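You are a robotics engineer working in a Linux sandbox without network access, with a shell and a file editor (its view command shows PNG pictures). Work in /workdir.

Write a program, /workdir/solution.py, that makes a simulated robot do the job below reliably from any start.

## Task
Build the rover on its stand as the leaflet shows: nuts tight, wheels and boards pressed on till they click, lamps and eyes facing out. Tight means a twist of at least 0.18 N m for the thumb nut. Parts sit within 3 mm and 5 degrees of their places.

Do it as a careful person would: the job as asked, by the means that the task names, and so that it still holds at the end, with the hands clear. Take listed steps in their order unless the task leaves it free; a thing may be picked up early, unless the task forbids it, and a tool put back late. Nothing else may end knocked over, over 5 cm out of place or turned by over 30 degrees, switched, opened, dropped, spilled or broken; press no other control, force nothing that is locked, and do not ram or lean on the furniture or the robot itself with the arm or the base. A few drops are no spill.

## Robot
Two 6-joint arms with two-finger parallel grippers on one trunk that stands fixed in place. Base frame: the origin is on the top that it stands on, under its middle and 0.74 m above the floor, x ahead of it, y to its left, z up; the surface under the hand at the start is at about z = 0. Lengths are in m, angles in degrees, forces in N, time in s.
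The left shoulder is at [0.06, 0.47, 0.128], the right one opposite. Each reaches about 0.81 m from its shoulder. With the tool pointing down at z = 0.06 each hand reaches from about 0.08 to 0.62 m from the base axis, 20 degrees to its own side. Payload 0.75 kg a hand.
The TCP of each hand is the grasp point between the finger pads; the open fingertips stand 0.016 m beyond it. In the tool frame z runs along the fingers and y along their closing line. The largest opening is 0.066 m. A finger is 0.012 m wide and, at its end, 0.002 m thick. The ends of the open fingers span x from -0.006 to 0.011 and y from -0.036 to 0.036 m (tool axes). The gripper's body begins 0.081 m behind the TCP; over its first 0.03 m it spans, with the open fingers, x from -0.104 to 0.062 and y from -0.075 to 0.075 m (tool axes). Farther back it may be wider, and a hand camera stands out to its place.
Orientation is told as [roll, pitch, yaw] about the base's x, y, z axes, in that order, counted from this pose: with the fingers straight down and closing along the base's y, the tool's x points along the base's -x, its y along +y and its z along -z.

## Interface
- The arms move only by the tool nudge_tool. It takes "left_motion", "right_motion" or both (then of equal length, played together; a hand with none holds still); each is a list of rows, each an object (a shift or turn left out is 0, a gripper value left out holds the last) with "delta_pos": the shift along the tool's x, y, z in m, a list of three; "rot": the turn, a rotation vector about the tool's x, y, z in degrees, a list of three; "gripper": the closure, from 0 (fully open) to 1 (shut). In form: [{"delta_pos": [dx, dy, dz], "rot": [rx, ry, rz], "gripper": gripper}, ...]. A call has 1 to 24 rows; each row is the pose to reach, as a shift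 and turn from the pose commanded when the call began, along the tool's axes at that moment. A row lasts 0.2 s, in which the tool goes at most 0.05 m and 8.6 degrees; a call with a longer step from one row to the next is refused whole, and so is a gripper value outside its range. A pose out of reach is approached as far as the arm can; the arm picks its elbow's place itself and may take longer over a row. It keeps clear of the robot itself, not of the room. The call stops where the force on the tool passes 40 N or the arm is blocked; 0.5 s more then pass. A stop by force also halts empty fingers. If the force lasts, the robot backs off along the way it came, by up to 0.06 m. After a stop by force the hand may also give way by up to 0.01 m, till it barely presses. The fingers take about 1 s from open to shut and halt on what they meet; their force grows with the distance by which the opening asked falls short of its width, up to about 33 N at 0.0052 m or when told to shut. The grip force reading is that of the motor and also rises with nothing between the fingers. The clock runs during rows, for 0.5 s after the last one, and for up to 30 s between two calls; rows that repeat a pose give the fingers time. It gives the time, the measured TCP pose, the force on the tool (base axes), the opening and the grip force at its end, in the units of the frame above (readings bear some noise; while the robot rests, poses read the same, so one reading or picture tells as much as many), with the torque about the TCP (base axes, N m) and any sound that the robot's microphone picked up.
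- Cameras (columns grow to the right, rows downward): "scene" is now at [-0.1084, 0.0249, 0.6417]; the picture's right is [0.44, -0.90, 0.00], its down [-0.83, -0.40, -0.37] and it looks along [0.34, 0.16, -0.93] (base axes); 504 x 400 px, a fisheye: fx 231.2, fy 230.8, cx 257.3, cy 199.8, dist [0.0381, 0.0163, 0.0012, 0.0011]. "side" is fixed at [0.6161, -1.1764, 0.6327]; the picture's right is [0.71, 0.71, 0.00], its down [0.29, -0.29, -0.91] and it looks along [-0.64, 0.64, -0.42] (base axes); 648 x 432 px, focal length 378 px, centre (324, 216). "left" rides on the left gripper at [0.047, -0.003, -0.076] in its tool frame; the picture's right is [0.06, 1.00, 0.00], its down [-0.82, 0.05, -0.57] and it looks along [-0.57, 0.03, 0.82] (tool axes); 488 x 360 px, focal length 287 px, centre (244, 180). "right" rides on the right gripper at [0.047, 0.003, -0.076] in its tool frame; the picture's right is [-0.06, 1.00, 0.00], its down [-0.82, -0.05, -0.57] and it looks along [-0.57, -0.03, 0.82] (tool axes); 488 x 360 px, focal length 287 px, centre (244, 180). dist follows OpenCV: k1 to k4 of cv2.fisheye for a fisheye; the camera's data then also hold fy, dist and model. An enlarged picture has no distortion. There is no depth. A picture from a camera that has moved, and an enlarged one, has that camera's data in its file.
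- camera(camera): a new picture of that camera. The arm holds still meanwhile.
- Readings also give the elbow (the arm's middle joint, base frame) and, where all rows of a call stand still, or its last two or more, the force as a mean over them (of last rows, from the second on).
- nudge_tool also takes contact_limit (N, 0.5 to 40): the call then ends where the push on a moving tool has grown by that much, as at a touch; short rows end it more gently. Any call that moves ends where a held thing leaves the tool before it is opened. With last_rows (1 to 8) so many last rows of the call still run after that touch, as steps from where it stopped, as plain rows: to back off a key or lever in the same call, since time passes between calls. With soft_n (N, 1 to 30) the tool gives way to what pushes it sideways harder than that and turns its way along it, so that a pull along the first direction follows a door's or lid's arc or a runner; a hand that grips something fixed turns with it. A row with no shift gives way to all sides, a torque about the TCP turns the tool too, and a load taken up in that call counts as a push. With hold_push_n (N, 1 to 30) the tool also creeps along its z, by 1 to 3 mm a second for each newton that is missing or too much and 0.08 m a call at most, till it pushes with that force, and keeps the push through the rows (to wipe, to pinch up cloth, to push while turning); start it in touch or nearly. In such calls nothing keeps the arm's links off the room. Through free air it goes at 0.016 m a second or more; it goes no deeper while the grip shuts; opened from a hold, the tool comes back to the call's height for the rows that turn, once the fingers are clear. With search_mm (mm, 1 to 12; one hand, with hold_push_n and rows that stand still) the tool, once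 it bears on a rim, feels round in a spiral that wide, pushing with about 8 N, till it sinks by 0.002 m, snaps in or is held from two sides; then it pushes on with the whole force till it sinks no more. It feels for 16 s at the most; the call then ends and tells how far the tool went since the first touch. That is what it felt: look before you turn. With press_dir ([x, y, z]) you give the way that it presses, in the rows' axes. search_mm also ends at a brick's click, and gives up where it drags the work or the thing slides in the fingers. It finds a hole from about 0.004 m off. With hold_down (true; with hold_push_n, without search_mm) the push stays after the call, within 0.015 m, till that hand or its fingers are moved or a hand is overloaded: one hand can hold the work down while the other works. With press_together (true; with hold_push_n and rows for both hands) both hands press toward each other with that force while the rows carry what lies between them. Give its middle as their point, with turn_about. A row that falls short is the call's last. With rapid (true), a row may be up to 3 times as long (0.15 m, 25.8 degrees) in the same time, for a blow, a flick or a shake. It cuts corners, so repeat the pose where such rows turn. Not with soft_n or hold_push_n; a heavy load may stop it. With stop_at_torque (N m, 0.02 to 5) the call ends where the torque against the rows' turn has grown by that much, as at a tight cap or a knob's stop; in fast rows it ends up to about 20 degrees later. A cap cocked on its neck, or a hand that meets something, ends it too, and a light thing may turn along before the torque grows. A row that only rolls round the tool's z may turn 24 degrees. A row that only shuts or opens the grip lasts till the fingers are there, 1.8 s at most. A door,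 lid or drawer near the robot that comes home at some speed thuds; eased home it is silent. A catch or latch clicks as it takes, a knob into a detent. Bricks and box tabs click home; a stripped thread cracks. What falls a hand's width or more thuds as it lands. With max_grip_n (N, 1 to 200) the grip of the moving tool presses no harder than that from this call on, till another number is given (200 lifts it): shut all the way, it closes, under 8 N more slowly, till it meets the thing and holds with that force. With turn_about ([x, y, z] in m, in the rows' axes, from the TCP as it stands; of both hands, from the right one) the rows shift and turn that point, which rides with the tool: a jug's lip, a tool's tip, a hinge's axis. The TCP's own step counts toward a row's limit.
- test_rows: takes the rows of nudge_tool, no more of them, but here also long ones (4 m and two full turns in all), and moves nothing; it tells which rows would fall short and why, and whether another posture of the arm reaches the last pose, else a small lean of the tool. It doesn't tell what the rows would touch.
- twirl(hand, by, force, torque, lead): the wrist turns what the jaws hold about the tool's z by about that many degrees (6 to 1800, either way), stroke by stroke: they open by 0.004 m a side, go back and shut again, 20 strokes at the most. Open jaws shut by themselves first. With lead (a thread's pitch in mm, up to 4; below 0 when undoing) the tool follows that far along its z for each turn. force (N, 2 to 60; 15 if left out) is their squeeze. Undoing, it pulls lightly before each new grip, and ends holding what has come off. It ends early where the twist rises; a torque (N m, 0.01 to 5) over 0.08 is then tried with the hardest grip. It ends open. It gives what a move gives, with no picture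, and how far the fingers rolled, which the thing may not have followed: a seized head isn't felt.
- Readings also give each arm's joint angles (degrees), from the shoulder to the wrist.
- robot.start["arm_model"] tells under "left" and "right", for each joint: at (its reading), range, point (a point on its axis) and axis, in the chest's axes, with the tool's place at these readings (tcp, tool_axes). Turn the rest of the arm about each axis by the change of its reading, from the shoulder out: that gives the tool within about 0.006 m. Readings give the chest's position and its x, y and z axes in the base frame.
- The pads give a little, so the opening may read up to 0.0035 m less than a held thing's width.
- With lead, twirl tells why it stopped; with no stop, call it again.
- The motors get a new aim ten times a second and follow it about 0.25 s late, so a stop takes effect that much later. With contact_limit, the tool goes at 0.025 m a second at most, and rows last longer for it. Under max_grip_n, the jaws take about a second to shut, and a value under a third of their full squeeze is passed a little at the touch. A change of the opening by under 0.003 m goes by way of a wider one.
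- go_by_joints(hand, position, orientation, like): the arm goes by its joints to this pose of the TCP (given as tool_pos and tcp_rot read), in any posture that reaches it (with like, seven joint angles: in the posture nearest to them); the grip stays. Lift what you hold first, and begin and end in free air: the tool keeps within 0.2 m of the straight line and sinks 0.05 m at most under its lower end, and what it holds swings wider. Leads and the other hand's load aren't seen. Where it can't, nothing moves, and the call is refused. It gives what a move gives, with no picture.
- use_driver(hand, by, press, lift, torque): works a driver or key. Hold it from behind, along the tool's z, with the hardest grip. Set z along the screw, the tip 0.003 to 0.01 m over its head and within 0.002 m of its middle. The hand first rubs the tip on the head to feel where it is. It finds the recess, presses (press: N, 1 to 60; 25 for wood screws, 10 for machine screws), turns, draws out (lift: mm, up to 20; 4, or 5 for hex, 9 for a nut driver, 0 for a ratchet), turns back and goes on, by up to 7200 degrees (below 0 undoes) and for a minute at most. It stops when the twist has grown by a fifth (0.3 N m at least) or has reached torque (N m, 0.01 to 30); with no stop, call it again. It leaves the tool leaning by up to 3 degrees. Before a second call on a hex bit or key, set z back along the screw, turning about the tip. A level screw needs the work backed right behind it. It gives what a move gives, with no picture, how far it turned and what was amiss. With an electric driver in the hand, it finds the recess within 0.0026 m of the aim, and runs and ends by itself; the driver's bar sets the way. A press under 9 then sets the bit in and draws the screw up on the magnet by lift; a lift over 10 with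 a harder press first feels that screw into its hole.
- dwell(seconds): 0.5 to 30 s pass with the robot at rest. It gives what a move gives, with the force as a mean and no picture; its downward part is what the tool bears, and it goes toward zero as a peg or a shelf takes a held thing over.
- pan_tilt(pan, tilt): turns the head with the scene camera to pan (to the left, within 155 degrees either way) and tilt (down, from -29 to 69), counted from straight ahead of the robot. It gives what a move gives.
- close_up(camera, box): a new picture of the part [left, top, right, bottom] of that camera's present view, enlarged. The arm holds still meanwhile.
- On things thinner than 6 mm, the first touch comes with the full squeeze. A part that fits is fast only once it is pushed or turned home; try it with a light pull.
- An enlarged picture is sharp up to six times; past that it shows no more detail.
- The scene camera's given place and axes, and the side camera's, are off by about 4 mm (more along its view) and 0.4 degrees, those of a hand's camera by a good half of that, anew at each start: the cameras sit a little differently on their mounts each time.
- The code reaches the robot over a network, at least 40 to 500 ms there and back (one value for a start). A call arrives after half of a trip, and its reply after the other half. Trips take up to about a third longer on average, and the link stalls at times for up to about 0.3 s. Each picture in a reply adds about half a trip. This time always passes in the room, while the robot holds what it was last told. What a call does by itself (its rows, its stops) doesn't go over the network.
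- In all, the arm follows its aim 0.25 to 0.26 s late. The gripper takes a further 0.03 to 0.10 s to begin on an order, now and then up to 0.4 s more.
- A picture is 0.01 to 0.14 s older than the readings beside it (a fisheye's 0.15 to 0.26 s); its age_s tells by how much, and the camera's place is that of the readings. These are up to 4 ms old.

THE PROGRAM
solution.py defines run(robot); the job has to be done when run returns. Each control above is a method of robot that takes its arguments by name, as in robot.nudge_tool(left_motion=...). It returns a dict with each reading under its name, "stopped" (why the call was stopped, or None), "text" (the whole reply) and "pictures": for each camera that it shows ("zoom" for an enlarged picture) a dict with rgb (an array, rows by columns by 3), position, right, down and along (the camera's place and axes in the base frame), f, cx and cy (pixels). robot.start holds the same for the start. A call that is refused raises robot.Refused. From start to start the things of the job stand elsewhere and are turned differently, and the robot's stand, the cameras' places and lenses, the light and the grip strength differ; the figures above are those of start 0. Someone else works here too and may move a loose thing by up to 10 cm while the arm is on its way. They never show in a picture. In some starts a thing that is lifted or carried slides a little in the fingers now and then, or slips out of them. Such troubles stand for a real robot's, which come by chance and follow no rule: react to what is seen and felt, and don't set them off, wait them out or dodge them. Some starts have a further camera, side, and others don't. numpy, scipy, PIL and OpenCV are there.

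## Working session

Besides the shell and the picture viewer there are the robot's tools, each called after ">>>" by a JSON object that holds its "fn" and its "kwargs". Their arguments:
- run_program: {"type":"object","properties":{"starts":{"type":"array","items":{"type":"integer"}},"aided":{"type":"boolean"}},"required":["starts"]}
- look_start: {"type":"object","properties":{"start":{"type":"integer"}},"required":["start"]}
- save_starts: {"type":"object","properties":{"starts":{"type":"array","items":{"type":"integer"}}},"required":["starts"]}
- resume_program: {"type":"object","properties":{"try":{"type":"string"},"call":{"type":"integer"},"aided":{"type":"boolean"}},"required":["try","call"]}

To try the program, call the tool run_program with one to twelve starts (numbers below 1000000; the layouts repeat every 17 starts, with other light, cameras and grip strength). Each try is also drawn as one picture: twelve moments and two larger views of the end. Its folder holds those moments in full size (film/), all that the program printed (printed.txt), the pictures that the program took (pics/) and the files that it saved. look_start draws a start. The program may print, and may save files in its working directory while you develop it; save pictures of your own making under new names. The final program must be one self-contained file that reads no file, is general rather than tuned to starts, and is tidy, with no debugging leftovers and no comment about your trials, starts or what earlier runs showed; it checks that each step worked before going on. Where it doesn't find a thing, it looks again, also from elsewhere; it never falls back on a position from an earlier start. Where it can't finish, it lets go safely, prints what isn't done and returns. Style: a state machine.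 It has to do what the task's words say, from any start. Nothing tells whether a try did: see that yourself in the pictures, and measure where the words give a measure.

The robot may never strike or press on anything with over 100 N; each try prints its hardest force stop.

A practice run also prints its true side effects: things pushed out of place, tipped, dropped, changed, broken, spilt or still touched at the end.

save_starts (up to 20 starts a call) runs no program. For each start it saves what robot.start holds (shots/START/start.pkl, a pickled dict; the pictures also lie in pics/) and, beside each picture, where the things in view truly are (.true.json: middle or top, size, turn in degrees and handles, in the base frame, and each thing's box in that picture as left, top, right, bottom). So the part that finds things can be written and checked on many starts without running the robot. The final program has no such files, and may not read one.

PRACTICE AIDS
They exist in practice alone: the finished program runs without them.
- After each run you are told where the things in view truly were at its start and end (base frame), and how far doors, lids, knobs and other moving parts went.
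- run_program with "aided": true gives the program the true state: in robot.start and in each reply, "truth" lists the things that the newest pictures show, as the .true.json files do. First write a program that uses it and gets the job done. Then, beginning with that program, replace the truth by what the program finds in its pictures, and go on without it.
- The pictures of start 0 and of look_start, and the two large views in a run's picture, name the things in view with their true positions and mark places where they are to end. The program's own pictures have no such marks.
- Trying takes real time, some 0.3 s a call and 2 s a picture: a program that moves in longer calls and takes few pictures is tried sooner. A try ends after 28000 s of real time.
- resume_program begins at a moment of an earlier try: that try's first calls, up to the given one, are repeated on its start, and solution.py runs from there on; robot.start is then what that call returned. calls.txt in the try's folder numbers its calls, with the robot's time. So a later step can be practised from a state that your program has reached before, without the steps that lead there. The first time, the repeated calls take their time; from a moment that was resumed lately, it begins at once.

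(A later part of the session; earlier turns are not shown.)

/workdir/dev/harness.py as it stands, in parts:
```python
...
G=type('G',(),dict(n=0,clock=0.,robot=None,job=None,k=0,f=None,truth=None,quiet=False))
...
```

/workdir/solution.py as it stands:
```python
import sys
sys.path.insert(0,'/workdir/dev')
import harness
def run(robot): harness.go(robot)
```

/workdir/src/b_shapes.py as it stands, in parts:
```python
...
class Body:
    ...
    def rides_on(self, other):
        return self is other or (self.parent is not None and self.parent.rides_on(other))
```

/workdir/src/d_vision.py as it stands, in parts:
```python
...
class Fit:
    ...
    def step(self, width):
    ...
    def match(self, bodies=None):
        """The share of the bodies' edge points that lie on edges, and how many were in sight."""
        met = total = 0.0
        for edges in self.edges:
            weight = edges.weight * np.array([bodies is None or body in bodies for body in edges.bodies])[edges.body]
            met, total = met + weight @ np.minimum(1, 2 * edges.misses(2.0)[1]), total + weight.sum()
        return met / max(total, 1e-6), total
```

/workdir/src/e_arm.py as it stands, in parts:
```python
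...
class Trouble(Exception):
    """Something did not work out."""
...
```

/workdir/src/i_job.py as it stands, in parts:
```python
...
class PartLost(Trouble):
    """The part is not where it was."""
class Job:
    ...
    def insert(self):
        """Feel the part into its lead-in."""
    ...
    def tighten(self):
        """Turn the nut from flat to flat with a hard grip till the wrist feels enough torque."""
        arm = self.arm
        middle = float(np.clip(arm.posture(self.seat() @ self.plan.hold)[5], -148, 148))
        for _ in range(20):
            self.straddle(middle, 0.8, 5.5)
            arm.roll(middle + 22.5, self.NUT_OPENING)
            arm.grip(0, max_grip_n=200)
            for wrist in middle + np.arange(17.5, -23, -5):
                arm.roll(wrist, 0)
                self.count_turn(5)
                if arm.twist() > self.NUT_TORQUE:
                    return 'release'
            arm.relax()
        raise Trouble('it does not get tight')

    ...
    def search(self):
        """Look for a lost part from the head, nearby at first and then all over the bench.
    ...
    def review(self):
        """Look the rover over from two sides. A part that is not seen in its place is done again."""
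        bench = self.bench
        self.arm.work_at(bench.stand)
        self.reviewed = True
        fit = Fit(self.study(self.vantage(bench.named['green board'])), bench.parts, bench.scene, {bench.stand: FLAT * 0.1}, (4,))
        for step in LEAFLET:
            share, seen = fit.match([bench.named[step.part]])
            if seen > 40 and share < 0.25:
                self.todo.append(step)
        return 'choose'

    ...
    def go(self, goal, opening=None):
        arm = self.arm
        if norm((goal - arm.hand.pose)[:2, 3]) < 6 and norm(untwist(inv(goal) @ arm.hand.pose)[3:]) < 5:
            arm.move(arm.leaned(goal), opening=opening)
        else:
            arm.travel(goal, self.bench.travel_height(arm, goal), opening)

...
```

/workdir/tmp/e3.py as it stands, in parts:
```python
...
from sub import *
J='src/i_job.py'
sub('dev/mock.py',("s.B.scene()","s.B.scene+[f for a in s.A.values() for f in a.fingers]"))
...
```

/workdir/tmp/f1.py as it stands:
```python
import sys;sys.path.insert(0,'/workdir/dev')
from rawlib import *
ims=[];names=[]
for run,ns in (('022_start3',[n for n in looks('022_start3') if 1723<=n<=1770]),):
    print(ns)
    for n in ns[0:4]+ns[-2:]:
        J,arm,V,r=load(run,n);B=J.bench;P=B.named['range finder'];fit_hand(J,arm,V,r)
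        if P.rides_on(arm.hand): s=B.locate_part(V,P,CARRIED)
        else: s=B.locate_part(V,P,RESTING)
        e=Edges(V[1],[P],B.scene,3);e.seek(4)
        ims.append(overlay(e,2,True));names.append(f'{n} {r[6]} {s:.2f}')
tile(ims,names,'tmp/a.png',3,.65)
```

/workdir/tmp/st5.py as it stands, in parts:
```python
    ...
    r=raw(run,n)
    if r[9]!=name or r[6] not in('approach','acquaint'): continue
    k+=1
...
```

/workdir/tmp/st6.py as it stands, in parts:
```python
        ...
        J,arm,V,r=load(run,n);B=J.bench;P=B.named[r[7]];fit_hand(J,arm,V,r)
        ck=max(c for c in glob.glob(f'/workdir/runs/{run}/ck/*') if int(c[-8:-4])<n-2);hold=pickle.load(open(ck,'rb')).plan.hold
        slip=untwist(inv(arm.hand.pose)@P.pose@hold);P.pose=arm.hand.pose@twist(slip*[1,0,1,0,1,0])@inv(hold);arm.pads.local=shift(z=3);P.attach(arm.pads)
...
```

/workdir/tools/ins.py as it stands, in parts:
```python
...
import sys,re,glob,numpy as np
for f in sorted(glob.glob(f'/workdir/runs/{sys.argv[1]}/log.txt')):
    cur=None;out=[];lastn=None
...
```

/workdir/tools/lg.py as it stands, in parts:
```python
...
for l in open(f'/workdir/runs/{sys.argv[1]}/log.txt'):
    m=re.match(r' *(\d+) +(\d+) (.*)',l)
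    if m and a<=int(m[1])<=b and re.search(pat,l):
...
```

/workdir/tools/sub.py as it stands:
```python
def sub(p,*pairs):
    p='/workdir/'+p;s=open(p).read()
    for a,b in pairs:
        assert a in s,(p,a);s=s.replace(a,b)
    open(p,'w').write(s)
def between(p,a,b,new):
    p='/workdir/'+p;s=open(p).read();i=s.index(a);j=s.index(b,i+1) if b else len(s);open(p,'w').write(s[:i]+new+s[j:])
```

View /workdir/tmp/a.png

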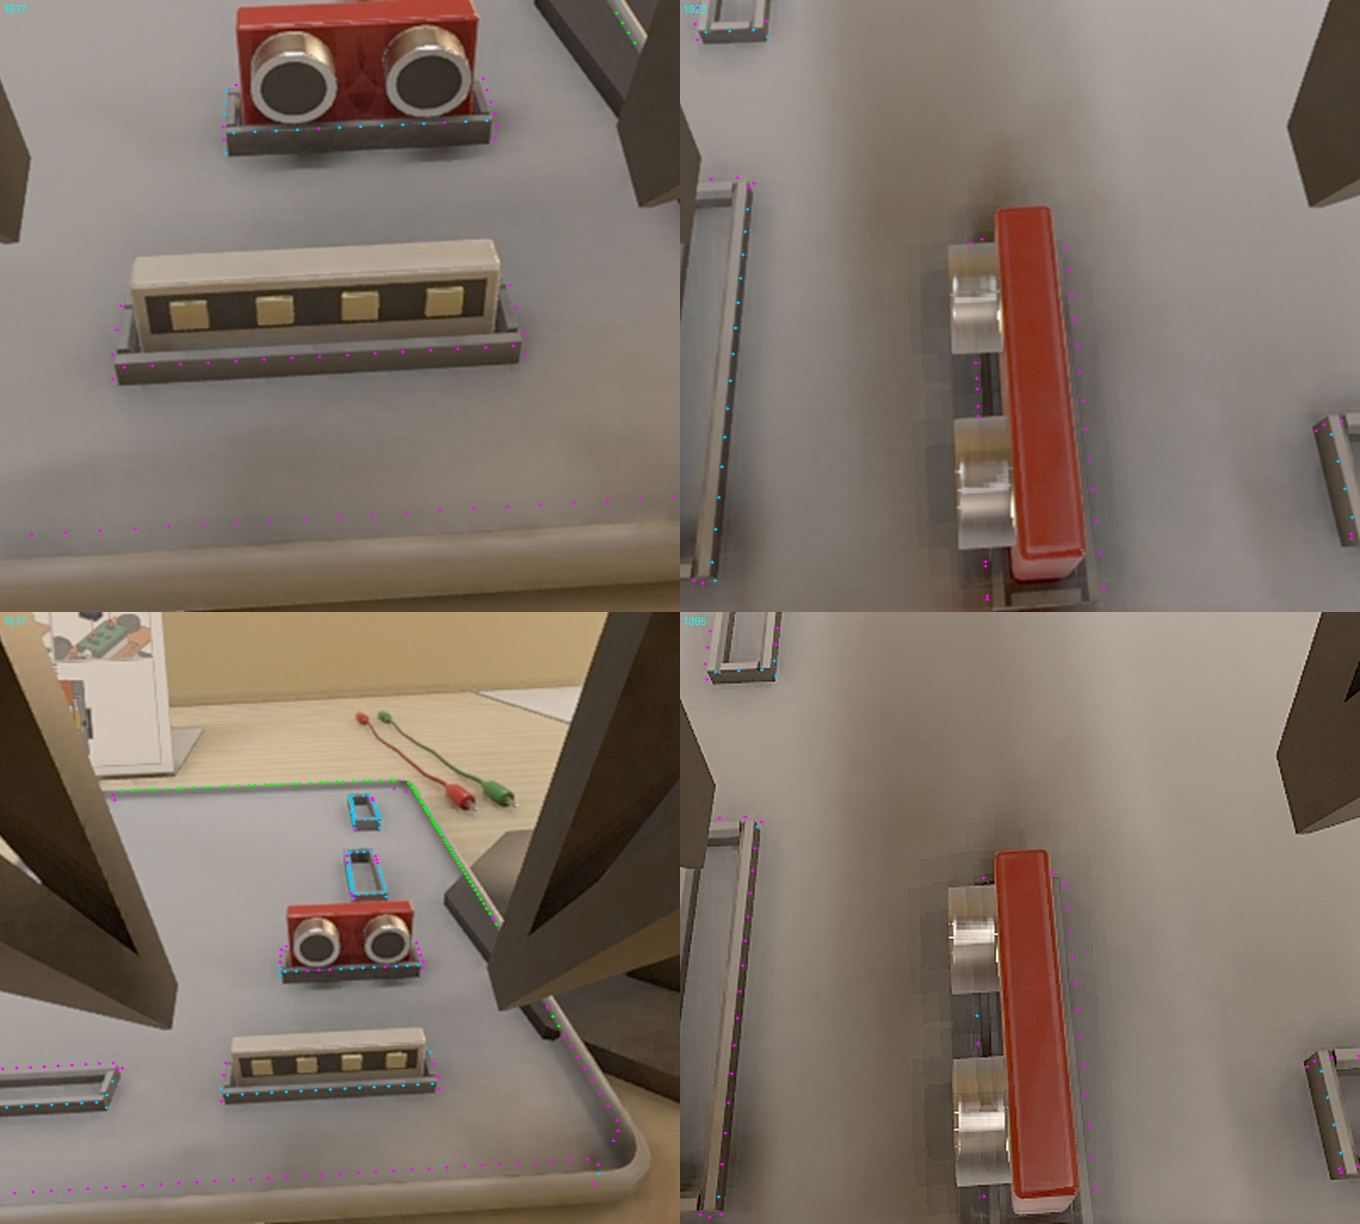

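```bash
cd /workdir && sed -i 's/ns\[0:4\]+ns\[-2:\]/(1726,1732,1736,1750,1759,1765)/' tmp/f1.py && python3 tmp/f1.py; ls dev; sed -n 1,60p dev/ba2.py
```

```text
[1726, 1728, 1732, 1736, 1739, 1743, 1747, 1750, 1756, 1759, 1765]
__pycache__
an1.py
an10.py
an11.py
an12.py
an2.py
an3.py
an4.py
an5.py
an6.py
an7.py
an8.py
an9.py
ba.py
ba2.py
base.py
dry.py
fing.py
harness.py
kin.py
lib.py
mock.py
models.py
ortho.py
ov.py
params.json
plot.py
rawlib.py
reg.py
replay.py
stiff.py
# bundle-adjusts every solid's lo/hi over replayed looks; prints the significant changes
from replay import *
def key(b): return b.name if 'board' in b.name or 'tray' in b.name or 'motor' in b.name else b.name.split()[-1]
B0=Bench(None,[]);OFF={};N=0;SHP={}
for b in B0.things:
    if key(b) not in OFF: OFF[key(b)]=N;N+=6*len(b.shape.solids);SHP[key(b)]=b.shape
def acc(run,last):
    H=np.zeros((N,N));g=np.zeros(N);first=True;seen={};M=np.zeros((N//6,2))
    for n in looks(run):
        if n>last: break
        J,arm,V,r=load(run,n)
        if first:
            for a in J.arms: a.calibration=Calibration(a.chain,a.joints);a.sites={}
            first=False
        if not r[9]: continue
        site=arm.site;arm.joints=r[10]
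        arm.note=lambda reply,arm=arm:setattr(arm.hand,'pose',arm.calibration.pose(arm.joints))
        arm.work_at(site);ok=J.bench.locate_hand(arm,V);p=J.bench.parts.get(r[7])
        if p and p.parent is arm.hand: p.local=seen.setdefault(r[7],p.local)
        seen[r[6],r[7]]=seen.get((r[6],r[7]),0)+1
        if not ok or seen[r[6],r[7]]>(2 if r[6]=='take' else 1) or r[6] in('press','screw','tighten'): continue
        G=J.bench.group(site);free={arm.hand:[.5,.5,.4,.15,.15,.2]}
        for b in G:
            if b is not site: free[b]=[.4,.4,.1,.1,.1,.7]
        if p and p.parent is arm.hand: G=G+[p];free[p]=np.ravel([[.7,.4,.5],[.3,.7,.5]]@p.local[:3,:3]**2)
        f=Fit(V,G,J.bench.scene(),free,(6,4));A=[];Bm=[];w=[];y=[]
        for e in f.edges:
            miss,bel,sn=e.misses(2.5);sl=e.slopes(sn);S=np.zeros((len(e),N))
            for i in range(len(e)):
                b=G[e.body[i]];o=b.shape.owner[e.index[i]];s=b.shape.solids[o];pl=np.clip((e.points[i]-s.lo)/(s.hi-s.lo),0,1) if b.shape.flank[e.index[i]] else b.shape.place[e.index[i]];l=sl[i]@b.pose[:3,:3];c=OFF[key(b)]+6*o
                S[i,c:c+6]=np.r_[l*(1-pl),l*pl];M[c//6]+=e.weight[i]*np.array([min(1,2*bel[i]),1])
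            A.append(f.jacobian(e,sn));Bm.append(S);w.append(e.trust(bel,1,.1));y.append(miss)
        if not A: continue
        A,S,w,y=np.vstack(A),np.vstack(Bm),np.concatenate(w),np.concatenate(y)
        gone=np.concatenate([untwist(inv(a)@b.local) for b,a in zip(f.free,f.first)])
        AA=np.linalg.inv(A.T@(A*w[:,None])+np.diag(f.stiffness));AS=A.T@(S*w[:,None])
        H+=S.T@(S*w[:,None])-AS.T@AA@AS;g+=S.T@(w*y)-AS.T@AA@(A.T@(w*y)-f.stiffness*gone)
    return H,g,M
if __name__=='__main__':
    from multiprocessing import Pool
    R=[(x.split(':')[0],int((x+':9999').split(':')[1])) for x in sys.argv[2:]] or RUNS
    with Pool(2) as P: O=P.starmap(acc,R,1)
    H,g,M=(sum(o[i] for o in O) for i in range(3));C=np.linalg.inv(H+np.eye(N)/.4**2);d=C@g;sd=np.sqrt(np.diag(C))
    for k,sh in SHP.items():
        if not re.search(sys.argv[1],k): continue
        for i,s in enumerate(sh.solids):
            c=OFF[k]+6*i;v=np.r_[s.lo,s.hi];m=M[c//6]
            if m[1]>20 and (np.abs(d[c:c+6]).max()>.33 or m[0]/m[1]<.5): print(k,i,' '.join('%s %.1f%s..%.1f%s'%('xyz'[a],v[a],'%+.1f'%d[c+a] if abs(d[c+a])>.15 else '',v[a+3],'%+.1f'%d[c+a+3] if abs(d[c+a+3])>.15 else '') for a in range(3)),'m%.2f/%d'%(m[0]/m[1],m[1]))
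```

View /workdir/tmp/a.png

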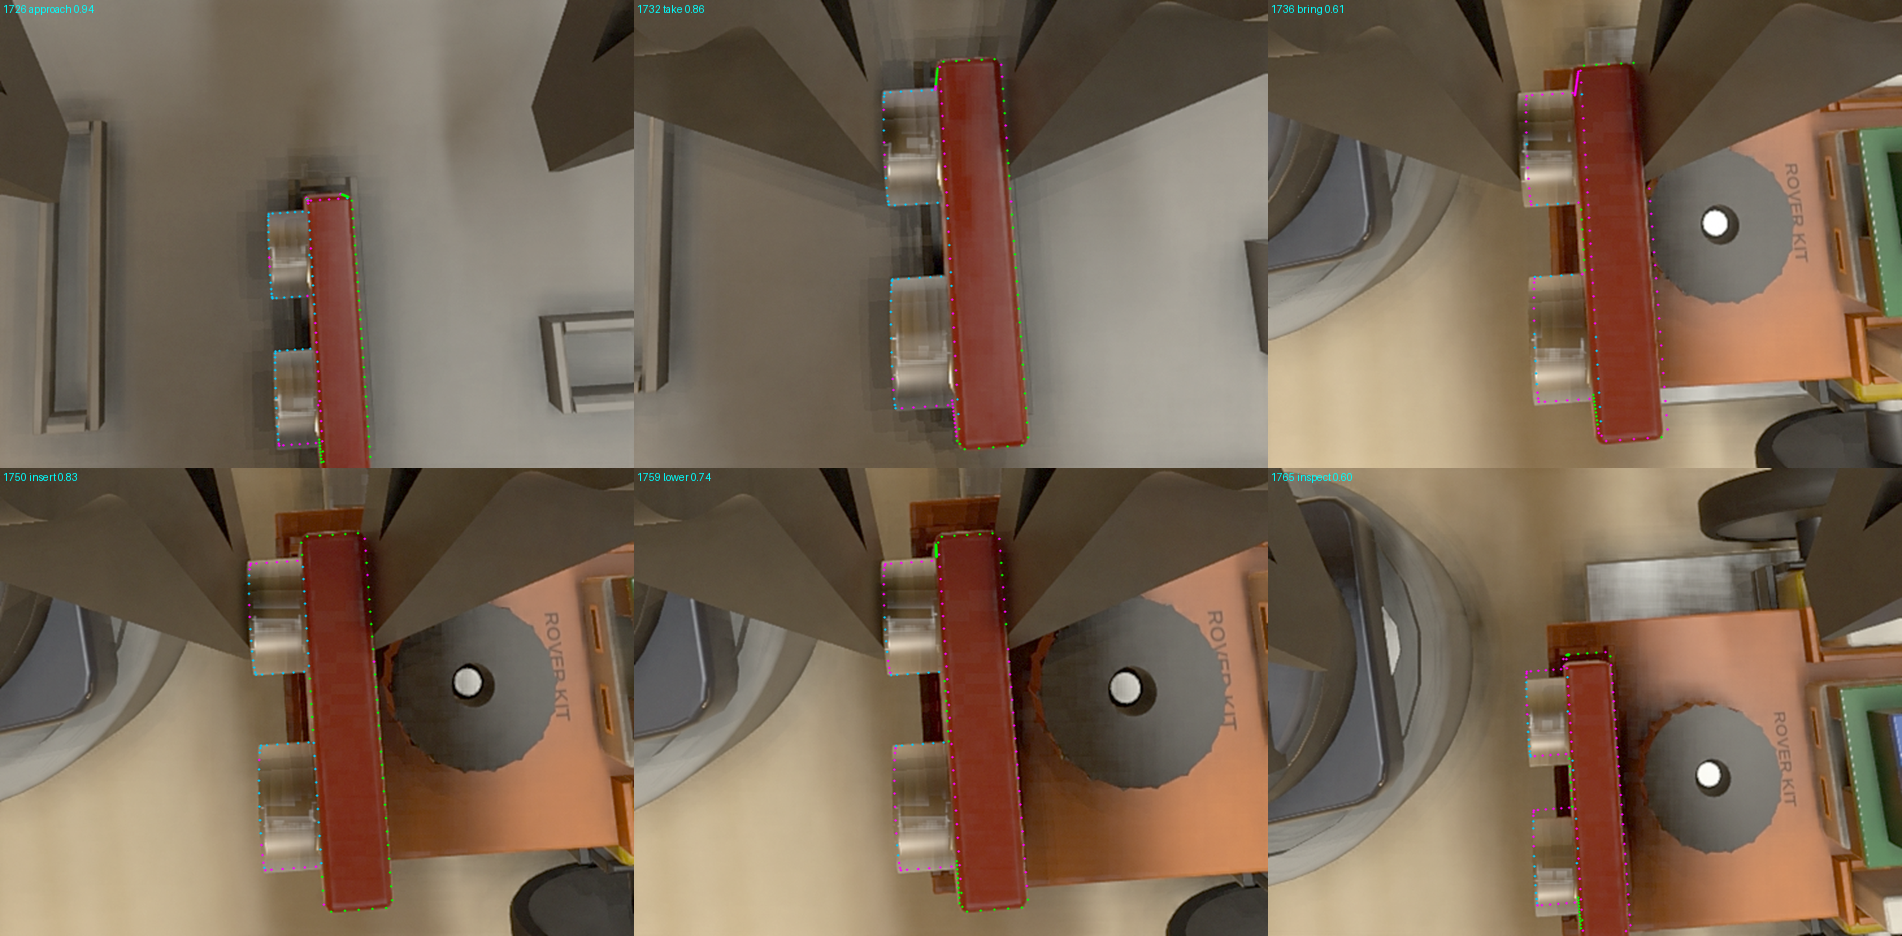

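```bash
cd /workdir && python3 - <<'E'
import sys;sys.path.insert(0,'tools')
from sub import *
sub('src/i_job.py',
("raise Trouble('it does not get tight')","raise PartLost('it does not get tight')"),
('''"""Look the rover over from two sides. A part that is not seen in its place is done again."""''','''"""Look the deck over from two sides. A part that is not seen in its place is done again."""'''),
('''            share, seen = fit.match([bench.named[step.part]])
            if seen > 40 and share < 0.25:''','''            share, seen = fit.match([bench.named[step.part]])
            if bench.named[step.base].rides_on(bench.named['deck']) and seen > 40 and share < 0.25:'''))
E
cat > tools/stub.py <<'E'
import sys
sys.path.insert(0,'/workdir/dev')
import harness
def run(robot): harness.go(robot,stop=lambda J:harness.G.clock>2700 or J.setbacks>5)
E
cp tools/stub.py solution.py; df -h /workdir | tail -1; du -sh runs
```

```text
/dev/vda        252G   11G   71G  13% /
8.3G	runs
```

>>> {"fn": "run_program", "kwargs": {"starts": [1,4,5,16,7,8,9,10,11,12], "aided": true}}

```text
start 1: the program ran to its end; ended at 1285 s after 1144 calls; force stops 0; side effects: none; picture: runs/023_start1/film.png
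truly, at the start (base frame, m): build stand middle [0.176, -0.01, 0.02], turned -86.0 degrees; rover chassis middle [0.186, 0.279, 0.04], turned -99.0 degrees; battery pack middle [0.047, 0.317, 0.019], turned -99.0 degrees; rover deck middle [0.168, 0.177, 0.019], turned -99.0 degrees; range finder middle [0.077, -0.324, 0.018], turned -81.0 degrees; drive motor middle [0.226, -0.247, 0.015], turned 9.0 degrees; deck spacer middle [0.011, 0.244, 0.021], turned -99.0 degrees; light bar middle [0.015, -0.232, 0.013], turned -171.0 degrees; drive motor middle [0.216, -0.186, 0.015], turned 9.0 degrees; deck spacer middle [0.003, 0.192, 0.021], turned -99.0 degrees; light bar middle [0.029, -0.321, 0.013], turned -171.0 degrees; drive wheel middle [0.147, -0.33, 0.034], turned 9.0 degrees; drive wheel middle [0.236, -0.316, 0.034], turned 9.0 degrees; thumb nut middle [0.059, 0.236, 0.011], turned -99.0 degrees; thumb nut middle [0.051, 0.185, 0.011], turned -99.0 degrees; computer module middle [0.128, -0.19, 0.012], turned -81.0 degrees
truly, at the end (base frame, m): build stand middle [0.125, 0.044, 0.02], turned -87.0 degrees; rover chassis middle [0.127, 0.044, 0.049], turned -87.0 degrees; battery pack middle [0.124, 0.043, 0.049], turned -87.0 degrees; rover deck middle [0.118, 0.043, 0.073], turned -87.0 degrees; range finder middle [0.076, -0.324, 0.018], turned -81.0 degrees; drive motor middle [0.131, 0.08, 0.045], turned 4.0 degrees; light bar middle [0.014, -0.232, 0.013], turned -171.0 degrees; drive motor middle [0.136, 0.008, 0.045], turned 3.0 degrees; light bar middle [0.027, -0.321, 0.013], turned -171.0 degrees; drive wheel middle [0.11, 0.095, 0.045], turned 4.0 degrees; drive wheel middle [0.116, -0.01, 0.045], turned 3.0 degrees; thumb nut middle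 [0.06, 0.046, 0.09], turned 177.0 degrees; thumb nut middle [0.178, 0.046, 0.079], turned -117.0 degrees; computer module middle [0.127, -0.191, 0.012], turned -81.0 degrees; driver shield middle [0.137, -0.257, 0.012], turned -81.0 degrees; tilt module middle [0.057, -0.197, 0.01], turned -81.0 degrees
FAILED retreat front nut SystemError('stop')
real 2179 left 8

start 4: the program ran to its end; ended at 1971 s after 1505 calls; force stops 0; side effects: none; picture: runs/023_start4/film.png
truly, at the start (base frame, m): build stand middle [0.157, -0.038, 0.02], turned -59.0 degrees; rover chassis middle [0.168, 0.292, 0.04], turned -85.0 degrees; battery pack middle [0.024, 0.296, 0.019], turned -85.0 degrees; rover deck middle [0.176, 0.19, 0.019], turned -85.0 degrees; range finder middle [0.068, -0.327, 0.018], turned -84.0 degrees; drive motor middle [0.221, -0.26, 0.015], turned 6.0 degrees; deck spacer middle [0.007, 0.216, 0.021], turned -85.0 degrees; light bar middle [0.012, -0.232, 0.013], turned -174.0 degrees; drive motor middle [0.215, -0.198, 0.015], turned 6.0 degrees; deck spacer middle [0.012, 0.164, 0.021], turned -85.0 degrees; light bar middle [0.02, -0.322, 0.013], turned -174.0 degrees; drive wheel middle [0.138, -0.337, 0.034], turned 6.0 degrees; drive wheel middle [0.227, -0.329, 0.034], turned 6.0 degrees; thumb nut middle [0.055, 0.221, 0.011], turned -85.0 degrees; thumb nut middle [0.059, 0.169, 0.011], turned -85.0 degrees; computer module middle [0.127, -0.197, 0.012], turned -84.0 degrees
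truly, at the end (base frame, m): build stand middle [0.157, -0.037, 0.02], turned -60.0 degrees; rover chassis middle [0.16, -0.036, 0.049], turned -60.0 degrees; battery pack middle [0.157, -0.037, 0.049], turned -60.0 degrees; rover deck middle [0.152, -0.04, 0.073], turned -60.0 degrees; range finder middle [0.089, -0.076, 0.085], turned -60.0 degrees; drive motor middle [0.147, -0.002, 0.045], turned 30.0 degrees; light bar middle [0.145, -0.016, 0.08], turned 120.0 degrees; drive motor middle [0.183, -0.064, 0.045], turned 30.0 degrees; light bar middle [0.199, -0.069, 0.034], turned -61.0 degrees; drive wheel middle [0.12, 0.002, 0.045], turned 30.0 degrees; drive wheel middle [0.174, -0.089, 0.045], turned 30.0 degrees; thumb nut middle [0.111, -0.065, 0.079], turned -91.0 degrees; thumb nut middle [0.204, -0.01, 0.079], turned -89.0 degrees; computer module middle [0.157, -0.037, 0.08], turned -60.0 degrees; driver shield middle [0.157, -0.037, 0.091], turned -60.0 degrees; tilt module middle [0.142, -0.046, 0.1], turned -59.0 degrees
FAILED retreat right light bar SystemError('stop')
real 3428 left 1

start 5: the program ran to its end; ended at 1315 s after 1220 calls; force stops 0; side effects: none; picture: runs/023_start5/film.png
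truly, at the start (base frame, m): build stand middle [0.199, 0.023, 0.02], turned -101.0 degrees; rover chassis middle [0.168, 0.283, 0.04], turned -91.0 degrees; battery pack middle [0.025, 0.304, 0.019], turned -91.0 degrees; rover deck middle [0.164, 0.18, 0.019], turned -91.0 degrees; range finder middle [0.078, -0.324, 0.018], turned -89.0 degrees; drive motor middle [0.235, -0.268, 0.015], turned 1.0 degrees; deck spacer middle [-0.001, 0.226, 0.021], turned -91.0 degrees; light bar middle [0.028, -0.225, 0.013], turned -179.0 degrees; drive motor middle [0.234, -0.206, 0.015], turned 1.0 degrees; deck spacer middle [-0.002, 0.174, 0.021], turned -91.0 degrees; light bar middle [0.03, -0.315, 0.013], turned -179.0 degrees; drive wheel middle [0.146, -0.339, 0.034], turned 1.0 degrees; drive wheel middle [0.236, -0.338, 0.034], turned 1.0 degrees; thumb nut middle [0.047, 0.225, 0.011], turned -91.0 degrees; thumb nut middle [0.046, 0.173, 0.011], turned -91.0 degrees; computer module middle [0.145, -0.198, 0.012], turned -89.0 degrees
truly, at the end (base frame, m): build stand middle [0.199, 0.023, 0.02], turned -101.0 degrees; rover chassis middle [0.202, 0.022, 0.049], turned -101.0 degrees; battery pack middle [0.199, 0.022, 0.049], turned -101.0 degrees; rover deck middle [0.192, 0.023, 0.073], turned -101.0 degrees; range finder middle [0.121, 0.037, 0.085], turned -101.0 degrees; drive motor middle [0.215, 0.056, 0.045], turned -11.0 degrees; deck spacer middle [0.146, 0.032, 0.051], turned -100.0 degrees; light bar middle [0.203, 0.046, 0.08], turned 79.0 degrees; drive motor middle [0.201, -0.015, 0.045], turned -11.0 degrees; deck spacer middle [0.252, 0.012, 0.051], turned -100.0 degrees; light bar middle [0.194, -0.001, 0.08], turned -101.0 degrees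; drive wheel middle [0.197, 0.077, 0.045], turned -11.0 degrees; drive wheel middle [0.178, -0.028, 0.045], turned -11.0 degrees; thumb nut middle [0.146, 0.032, 0.079], turned 177.0 degrees; thumb nut middle [0.252, 0.012, 0.079], turned -132.0 degrees; computer module middle [0.199, 0.022, 0.08], turned -101.0 degrees
The rover is built.
real 2324 left 0

start 16: the program ran to its end; ended at 1245 s after 1104 calls; force stops 0; side effects: none; picture: runs/023_start16/film.png
truly, at the start (base frame, m): build stand middle [0.144, -0.021, 0.02], turned -101.0 degrees; rover chassis middle [0.177, 0.288, 0.04], turned -80.0 degrees; battery pack middle [0.033, 0.28, 0.019], turned -80.0 degrees; rover deck middle [0.193, 0.186, 0.019], turned -80.0 degrees; range finder middle [0.061, -0.316, 0.018], turned -97.0 degrees; drive motor middle [0.225, -0.284, 0.015], turned -7.0 degrees; deck spacer middle [0.023, 0.199, 0.021], turned -80.0 degrees; light bar middle [0.026, -0.211, 0.013], turned 173.0 degrees; drive motor middle [0.232, -0.222, 0.015], turned -7.0 degrees; deck spacer middle [0.032, 0.148, 0.021], turned -80.0 degrees; light bar middle [0.015, -0.301, 0.013], turned 173.0 degrees; drive wheel middle [0.126, -0.341, 0.034], turned -7.0 degrees; drive wheel middle [0.216, -0.353, 0.034], turned -7.0 degrees; thumb nut middle [0.07, 0.207, 0.011], turned -80.0 degrees; thumb nut middle [0.079, 0.156, 0.011], turned -80.0 degrees; computer module middle [0.146, -0.202, 0.012], turned -97.0 degrees
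truly, at the end (base frame, m): build stand middle [0.144, -0.02, 0.02], turned -102.0 degrees; rover chassis middle [0.147, -0.021, 0.049], turned -102.0 degrees; battery pack middle [0.144, -0.02, 0.049], turned 79.0 degrees; rover deck middle [0.138, -0.019, 0.073], turned -102.0 degrees; range finder middle [0.066, -0.004, 0.085], turned -101.0 degrees; drive motor middle [0.16, 0.013, 0.045], turned -11.0 degrees; deck spacer middle [0.091, -0.01, 0.051], turned -101.0 degrees; light bar middle [0.149, 0.003, 0.08], turned 78.0 degrees; drive motor middle [0.146, -0.058, 0.045], turned -11.0 degrees; deck spacer middle [0.197, -0.031, 0.051], turned -102.0 degrees; light bar middle [0.14, -0.044, 0.08], turned -102.0 degrees; drive wheel middle [0.143, 0.034, 0.045], turned -11.0 degrees; drive wheel middle [0.122, -0.07, 0.045], turned -11.0 degrees; thumb nut middle [0.091, -0.01, 0.079], turned -129.0 degrees; thumb nut middle [0.197, -0.032, 0.079], turned -129.0 degrees; computer module middle [0.144, -0.02, 0.08], turned -102.0 degrees
The rover is built.
real 2209 left 0

start 7: the program ran to its end; ended at 1302 s after 1250 calls; force stops 0; side effects: none; picture: runs/023_start7/film.png
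truly, at the start (base frame, m): build stand middle [0.188, -0.049, 0.02], turned -98.0 degrees; rover chassis middle [0.173, 0.282, 0.04], turned -92.0 degrees; battery pack middle [0.031, 0.304, 0.019], turned -92.0 degrees; rover deck middle [0.168, 0.179, 0.019], turned -92.0 degrees; range finder middle [0.087, -0.326, 0.018], turned -89.0 degrees; drive motor middle [0.244, -0.27, 0.015], turned 1.0 degrees; deck spacer middle [0.004, 0.227, 0.021], turned -92.0 degrees; light bar middle [0.037, -0.228, 0.013], turned -179.0 degrees; drive motor middle [0.243, -0.208, 0.015], turned 1.0 degrees; deck spacer middle [0.002, 0.175, 0.021], turned -92.0 degrees; light bar middle [0.039, -0.318, 0.013], turned -179.0 degrees; drive wheel middle [0.155, -0.341, 0.034], turned 1.0 degrees; drive wheel middle [0.245, -0.34, 0.034], turned 1.0 degrees; thumb nut middle [0.052, 0.225, 0.011], turned -92.0 degrees; thumb nut middle [0.05, 0.173, 0.011], turned -92.0 degrees; computer module middle [0.155, -0.201, 0.012], turned -89.0 degrees
truly, at the end (base frame, m): build stand middle [0.188, -0.049, 0.02], turned -99.0 degrees; rover chassis middle [0.191, -0.05, 0.049], turned -98.0 degrees; battery pack middle [0.188, -0.049, 0.049], turned 82.0 degrees; rover deck middle [0.181, -0.048, 0.073], turned -99.0 degrees; range finder middle [0.109, -0.038, 0.085], turned -98.0 degrees; drive motor middle [0.202, -0.014, 0.045], turned -8.0 degrees; deck spacer middle [0.135, -0.041, 0.051], turned -98.0 degrees; light bar middle [0.192, -0.026, 0.08], turned 82.0 degrees; drive motor middle [0.191, -0.087, 0.045], turned -8.0 degrees; deck spacer middle [0.241, -0.057, 0.051], turned -98.0 degrees; light bar middle [0.184, -0.073, 0.08], turned -99.0 degrees; drive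 wheel middle [0.183, 0.005, 0.045], turned -8.0 degrees; drive wheel middle [0.168, -0.1, 0.045], turned -8.0 degrees; thumb nut middle [0.134, -0.042, 0.079], turned -130.0 degrees; thumb nut middle [0.241, -0.057, 0.079], turned -133.0 degrees; computer module middle [0.188, -0.049, 0.08], turned -98.0 degrees
The rover is built.
real 2220 left 0

start 8: the program ran to its end; ended at 2232 s after 1675 calls; force stops 0; side effects: none; picture: runs/023_start8/film.png
truly, at the start (base frame, m): build stand middle [0.196, 0.0, 0.02], turned -75.0 degrees; rover chassis middle [0.195, 0.277, 0.04], turned -95.0 degrees; battery pack middle [0.054, 0.307, 0.019], turned -95.0 degrees; rover deck middle [0.184, 0.174, 0.019], turned -95.0 degrees; range finder middle [0.079, -0.333, 0.018], turned -93.0 degrees; drive motor middle [0.24, -0.288, 0.015], turned -3.0 degrees; deck spacer middle [0.023, 0.232, 0.021], turned -95.0 degrees; light bar middle [0.036, -0.23, 0.013], turned 177.0 degrees; drive motor middle [0.243, -0.226, 0.015], turned -3.0 degrees; deck spacer middle [0.018, 0.18, 0.021], turned -95.0 degrees; light bar middle [0.032, -0.32, 0.013], turned 177.0 degrees; drive wheel middle [0.146, -0.353, 0.034], turned -3.0 degrees; drive wheel middle [0.236, -0.358, 0.034], turned -3.0 degrees; thumb nut middle [0.071, 0.227, 0.011], turned -95.0 degrees; thumb nut middle [0.066, 0.175, 0.011], turned -95.0 degrees; computer module middle [0.155, -0.212, 0.012], turned -93.0 degrees
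truly, at the end (base frame, m): build stand middle [0.196, 0.001, 0.02], turned -76.0 degrees; rover chassis middle [0.199, 0.001, 0.049], turned -75.0 degrees; battery pack middle [0.196, 0.001, 0.049], turned -75.0 degrees; rover deck middle [0.19, -0.001, 0.073], turned -76.0 degrees; range finder middle [0.119, -0.019, 0.085], turned -75.0 degrees; drive motor middle [0.196, 0.038, 0.045], turned 15.0 degrees; deck spacer middle [0.144, -0.013, 0.051], turned -75.0 degrees; light bar middle [0.19, 0.025, 0.08], turned 104.0 degrees; drive motor middle [0.214, -0.032, 0.045], turned 15.0 degrees; deck spacer middle [0.249, 0.014, 0.051], turned -75.0 degrees; light bar middle [0.202, -0.022, 0.08], turned -76.0 degrees; drive wheel middle [0.171, 0.049, 0.045], turned 15.0 degrees; drive wheel middle [0.198, -0.053, 0.045], turned 15.0 degrees; thumb nut middle [0.144, -0.013, 0.079], turned -158.0 degrees; thumb nut middle [0.248, 0.014, 0.079], turned -107.0 degrees; computer module middle [0.196, 0.001, 0.08], turned -76.0 degrees
The rover is built.
real 3999 left 0

start 9: the program ran to its end; ended at 1221 s after 1183 calls; force stops 0; side effects: none; picture: runs/023_start9/film.png
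truly, at the start (base frame, m): build stand middle [0.198, 0.017, 0.02], turned -102.0 degrees; rover chassis middle [0.179, 0.304, 0.04], turned -86.0 degrees; battery pack middle [0.036, 0.312, 0.019], turned -86.0 degrees; rover deck middle [0.184, 0.201, 0.019], turned -86.0 degrees; range finder middle [0.064, -0.326, 0.018], turned -94.0 degrees; drive motor middle [0.225, -0.284, 0.015], turned -4.0 degrees; deck spacer middle [0.017, 0.232, 0.021], turned -86.0 degrees; light bar middle [0.023, -0.223, 0.013], turned 176.0 degrees; drive motor middle [0.229, -0.222, 0.015], turned -4.0 degrees; deck spacer middle [0.02, 0.18, 0.021], turned -86.0 degrees; light bar middle [0.017, -0.312, 0.013], turned 176.0 degrees; drive wheel middle [0.13, -0.347, 0.034], turned -4.0 degrees; drive wheel middle [0.22, -0.353, 0.034], turned -4.0 degrees; thumb nut middle [0.064, 0.235, 0.011], turned -86.0 degrees; thumb nut middle [0.068, 0.183, 0.011], turned -86.0 degrees; computer module middle [0.142, -0.207, 0.012], turned -94.0 degrees
truly, at the end (base frame, m): build stand middle [0.198, 0.017, 0.02], turned -102.0 degrees; rover chassis middle [0.2, 0.016, 0.049], turned -102.0 degrees; battery pack middle [0.198, 0.016, 0.049], turned 78.0 degrees; rover deck middle [0.191, 0.018, 0.073], turned -103.0 degrees; range finder middle [0.119, 0.034, 0.085], turned -102.0 degrees; drive motor middle [0.214, 0.05, 0.045], turned -12.0 degrees; deck spacer middle [0.145, 0.028, 0.051], turned -102.0 degrees; light bar middle [0.202, 0.041, 0.08], turned 77.0 degrees; drive motor middle [0.199, -0.021, 0.045], turned -12.0 degrees; deck spacer middle [0.25, 0.005, 0.051], turned -102.0 degrees; light bar middle [0.192, -0.007, 0.08], turned -102.0 degrees; drive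 wheel middle [0.197, 0.071, 0.045], turned -12.0 degrees; drive wheel middle [0.175, -0.033, 0.045], turned -12.0 degrees; thumb nut middle [0.145, 0.028, 0.079], turned -134.0 degrees; thumb nut middle [0.25, 0.005, 0.079], turned -134.0 degrees; computer module middle [0.197, 0.017, 0.08], turned -102.0 degrees
The rover is built.
real 2071 left 0

start 10: the program ran to its end; ended at 1556 s after 1426 calls; force stops 0; side effects: none; picture: runs/023_start10/film.png
truly, at the start (base frame, m): build stand middle [0.168, -0.039, 0.02], turned -70.0 degrees; rover chassis middle [0.191, 0.297, 0.04], turned -90.0 degrees; battery pack middle [0.048, 0.314, 0.019], turned -90.0 degrees; rover deck middle [0.189, 0.194, 0.019], turned -90.0 degrees; range finder middle [0.089, -0.326, 0.018], turned -90.0 degrees; drive motor middle [0.247, -0.273, 0.015], turned 0.0 degrees; deck spacer middle [0.024, 0.236, 0.021], turned -90.0 degrees; light bar middle [0.041, -0.226, 0.013], turned -180.0 degrees; drive motor middle [0.247, -0.211, 0.015], turned 0.0 degrees; deck spacer middle [0.024, 0.184, 0.021], turned -90.0 degrees; light bar middle [0.041, -0.316, 0.013], turned -180.0 degrees; drive wheel middle [0.156, -0.342, 0.034], turned 0.0 degrees; drive wheel middle [0.246, -0.342, 0.034], turned 0.0 degrees; thumb nut middle [0.072, 0.236, 0.011], turned -90.0 degrees; thumb nut middle [0.072, 0.184, 0.011], turned -90.0 degrees; computer module middle [0.159, -0.201, 0.012], turned -90.0 degrees
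truly, at the end (base frame, m): build stand middle [0.168, -0.038, 0.02], turned -70.0 degrees; rover chassis middle [0.171, -0.037, 0.049], turned -71.0 degrees; battery pack middle [0.167, -0.038, 0.049], turned -70.0 degrees; rover deck middle [0.161, -0.041, 0.073], turned -71.0 degrees; range finder middle [0.088, -0.326, 0.018], turned -90.0 degrees; drive motor middle [0.164, -0.001, 0.045], turned 19.0 degrees; light bar middle [0.16, -0.016, 0.08], turned 109.0 degrees; drive motor middle [0.188, -0.069, 0.045], turned 20.0 degrees; light bar middle [0.176, -0.062, 0.08], turned -71.0 degrees; drive wheel middle [0.139, 0.008, 0.045], turned 19.0 degrees; drive wheel middle [0.174, -0.092, 0.045], turned 20.0 degrees; thumb nut middle [0.117, -0.056, 0.079], turned -105.0 degrees; thumb nut middle [0.219, -0.02, 0.079], turned -99.0 degrees; computer module middle [0.167, -0.038, 0.08], turned -71.0 degrees; driver shield middle [0.167, -0.038, 0.091], turned -71.0 degrees; tilt module middle [0.15, -0.044, 0.099], turned -71.0 degrees
FAILED retreat right light bar SystemError('stop')
real 3086 left 2

start 11: the program ran to its end; ended at 1327 s after 1351 calls; force stops 0; side effects: none; picture: runs/023_start11/film.png
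truly, at the start (base frame, m): build stand middle [0.161, -0.036, 0.02], turned -72.0 degrees; rover chassis middle [0.191, 0.3, 0.04], turned -87.0 degrees; battery pack middle [0.047, 0.308, 0.019], turned -87.0 degrees; rover deck middle [0.196, 0.197, 0.019], turned -87.0 degrees; range finder middle [0.056, -0.325, 0.018], turned -95.0 degrees; drive motor middle [0.218, -0.288, 0.015], turned -5.0 degrees; deck spacer middle [0.028, 0.229, 0.021], turned -87.0 degrees; light bar middle [0.017, -0.221, 0.013], turned 175.0 degrees; drive motor middle [0.224, -0.226, 0.015], turned -5.0 degrees; deck spacer middle [0.031, 0.177, 0.021], turned -87.0 degrees; light bar middle [0.009, -0.311, 0.013], turned 175.0 degrees; drive wheel middle [0.122, -0.348, 0.034], turned -5.0 degrees; drive wheel middle [0.211, -0.357, 0.034], turned -5.0 degrees; thumb nut middle [0.076, 0.232, 0.011], turned -87.0 degrees; thumb nut middle [0.079, 0.18, 0.011], turned -87.0 degrees; computer module middle [0.137, -0.208, 0.012], turned -95.0 degrees
truly, at the end (base frame, m): build stand middle [0.161, -0.036, 0.02], turned -72.0 degrees; rover chassis middle [0.164, -0.035, 0.049], turned -72.0 degrees; battery pack middle [0.162, -0.037, 0.049], turned -72.0 degrees; rover deck middle [0.155, -0.038, 0.073], turned -72.0 degrees; range finder middle [0.086, -0.06, 0.085], turned -73.0 degrees; drive motor middle [0.159, 0.001, 0.045], turned 18.0 degrees; light bar middle [0.154, -0.013, 0.08], turned 107.0 degrees; drive motor middle [0.181, -0.068, 0.045], turned 18.0 degrees; light bar middle [0.169, -0.059, 0.08], turned -72.0 degrees; drive wheel middle [0.134, 0.011, 0.045], turned 18.0 degrees; drive wheel middle [0.166, -0.09, 0.045], turned 18.0 degrees; thumb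 nut middle [0.11, -0.052, 0.079], turned -105.0 degrees; thumb nut middle [0.213, -0.02, 0.079], turned -103.0 degrees; computer module middle [0.161, -0.036, 0.08], turned -72.0 degrees; driver shield middle [0.161, -0.036, 0.091], turned -72.0 degrees; tilt module middle [0.144, -0.042, 0.099], turned -72.0 degrees
The rover is built.
real 2366 left 0

start 12: the program ran to its end; ended at 1999 s after 1703 calls; force stops 0; side effects: none; picture: runs/023_start12/film.png
truly, at the start (base frame, m): build stand middle [0.18, 0.004, 0.02], turned -97.0 degrees; rover chassis middle [0.19, 0.304, 0.04], turned -85.0 degrees; battery pack middle [0.046, 0.308, 0.019], turned -85.0 degrees; rover deck middle [0.199, 0.202, 0.019], turned -85.0 degrees; range finder middle [0.082, -0.329, 0.018], turned -93.0 degrees; drive motor middle [0.244, -0.286, 0.015], turned -3.0 degrees; deck spacer middle [0.03, 0.228, 0.021], turned -85.0 degrees; light bar middle [0.041, -0.226, 0.013], turned 177.0 degrees; drive motor middle [0.247, -0.224, 0.015], turned -3.0 degrees; deck spacer middle [0.035, 0.176, 0.021], turned -85.0 degrees; light bar middle [0.035, -0.316, 0.013], turned 177.0 degrees; drive wheel middle [0.149, -0.35, 0.034], turned -3.0 degrees; drive wheel middle [0.239, -0.355, 0.034], turned -3.0 degrees; thumb nut middle [0.078, 0.232, 0.011], turned -85.0 degrees; thumb nut middle [0.083, 0.181, 0.011], turned -85.0 degrees; computer module middle [0.16, -0.209, 0.012], turned -93.0 degrees
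truly, at the end (base frame, m): build stand middle [0.149, -0.078, 0.02], turned -92.0 degrees; rover chassis middle [0.153, -0.078, 0.049], turned -93.0 degrees; battery pack middle [0.15, -0.078, 0.049], turned 87.0 degrees; rover deck middle [0.144, -0.078, 0.073], turned -92.0 degrees; range finder middle [0.071, -0.075, 0.085], turned -92.0 degrees; drive motor middle [0.16, -0.042, 0.045], turned -3.0 degrees; light bar middle [0.151, -0.054, 0.08], turned 88.0 degrees; drive motor middle [0.157, -0.115, 0.045], turned -3.0 degrees; light bar middle [0.149, -0.102, 0.08], turned -92.0 degrees; drive wheel middle [0.14, -0.025, 0.045], turned -3.0 degrees; drive wheel middle [0.136, -0.131, 0.045], turned -3.0 degrees; thumb nut middle [0.096, -0.076, 0.079], turned -122.0 degrees; thumb nut middle [0.204, -0.081, 0.079], turned 60.0 degrees; computer module middle [0.15, -0.078, 0.08], turned -93.0 degrees; driver shield middle [0.15, -0.078, 0.091], turned -93.0 degrees; tilt module middle [0.132, -0.077, 0.099], turned -93.0 degrees
The rover is built.
real 3590 left 0
```

```bash
cd /workdir && cat > tools/tb.py <<'E'
# troubles per run: tb.py 'RUNGLOB'
import sys,glob,re
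for d in sorted(glob.glob('/workdir/runs/'+sys.argv[1]),key=lambda d:int(d.split('start')[1])):
    st='';o=[];ap={}
    for l in open(d+'/log.txt'):
        m=re.match(r' *(\d+) +(\d+) (.*)',l)
        if not m: continue
        n,t,x=m.groups();x=x.strip()
        if x.startswith('=='):
            st=x[3:]
            if st.startswith('approach'): k=re.match(r'approach (.*) [lr] yaw',st)[1];ap[k]=ap.get(k,0)+1
        elif x.startswith('!!'): o.append(f'   {n} [{st[:26]}] {x[3:].replace("trouble ","")[:75]}')
        elif re.search('heard: (?!snap$)',x): o.append(f'   {n} [{st[:26]}] {re.search("heard: [^|]*",x)[0]}')
    print(d.split('/')[-1],t,{k:v for k,v in ap.items() if v>1});print(*o,sep='\n') if o else 0
E
python3 tools/tb.py '023_*'
```

```text
023_start1 1283 {'front nut': 4}
   23 [acquaint chassis] SiteLost the hand does not see what it should
   721 [screw front nut] Stopped out of reach
   769 [screw front nut] Stopped out of reach
   1087 [tighten front nut] PartLost it is not on its post
   1135 [approach front nut l yaw -] PartLost it is not where it was
   1138 [retreat front nut] Stopped out of reach
   1141 [retreat front nut] Stopped out of reach
   1141 [retreat front nut] SystemError('stop')
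023_start4 1938 {'right light bar': 6, 'range finder': 2}
   1188 [inspect right light bar] Trouble it sits askew
   1333 [inspect range finder] Trouble it sits askew
   1394 [take right light bar] PartLost the fingers closed to 0.0 mm
   1420 [take right light bar] PartLost the fingers closed to 0.1 mm
   1437 [choose right light bar] PartLost no grip reaches it
   1452 [choose right light bar] PartLost no grip reaches it
   1485 [take right light bar] PartLost the fingers closed to 0.0 mm
   1487 [retreat right light bar] heard: pop
   1502 [choose right light bar] PartLost no grip reaches it
   1502 [retreat right light bar] SystemError('stop')
023_start5 1315 {'left light bar': 2, 'right light bar': 2}
   955 [inspect left light bar] Trouble it sits askew
   979 [insert left light bar] heard: pop
023_start7 1302 {'left light bar': 2, 'right light bar': 3}
   984 [inspect left light bar] Trouble it sits askew
023_start8 2232 {'right wheel': 3, 'left wheel': 3, 'computer': 4, 'green board': 3, 'purple board': 3, 'blue board': 2, 'right light bar': 2, 'range finder': 2}
   933 [insert purple board] heard: snap, pop, pop
   937 [press purple board] heard: pop
   943 [press purple board] heard: pop
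   1000 [squeeze green board] heard: pop
   1025 [squeeze purple board] heard: pop
   1030 [squeeze purple board] heard: pop
   1113 [take computer] PartLost the fingers closed to 40.8 mm
   1171 [squeeze green board] heard: pop
   1199 [squeeze purple board] heard: pop, snap
   1312 [press blue board] Trouble it does not click
   1623 [inspect range finder] Trouble it sits askew
023_start9 1221 {'computer': 2, 'right light bar': 2}
   857 [insert purple board] heard: snap, pop, pop
   861 [press purple board] heard: pop
023_start10 1552 {'computer': 4, 'right light bar': 5}
   832 [insert green board] heard: snap, pop
   900 [insert purple board] heard: snap, pop
   904 [press purple board] heard: pop
   909 [press purple board] heard: pop
   975 [insert blue board] heard: pop
   1200 [inspect right light bar] Trouble it sits askew
   1222 [insert right light bar] heard: pop
   1296 [insert right light bar] Trouble it does not go in
   1423 [inspect right light bar] Trouble it sits askew
   1423 [retreat right light bar] SystemError('stop')
023_start11 1327 {'right light bar': 3, 'range finder': 2}
   1008 [take right light bar] Stopped out of reach
   1295 [inspect range finder] Trouble it sits askew
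023_start12 1998 {'right wheel': 3, 'left wheel': 3, 'computer': 4, 'green board': 3, 'purple board': 3, 'left light bar': 2, 'right light bar': 3}
   23 [acquaint chassis] SiteLost the hand does not see what it should
   928 [insert green board] heard: snap, pop
   992 [insert purple board] heard: pop
   995 [press purple board] heard: pop
   1000 [press purple board] heard: pop
   1084 [squeeze purple board] heard: pop
   1089 [squeeze purple board] heard: pop
   1235 [squeeze purple board] heard: pop, pop
   1240 [squeeze purple board] heard: pop
   1336 [insert blue board] heard: snap, snap
   1408 [inspect left light bar] Trouble it sits askew
   1610 [inspect right light bar] Trouble it sits askew
023_start16 1244 {'computer': 2}
   825 [insert green board] heard: snap, pop
```

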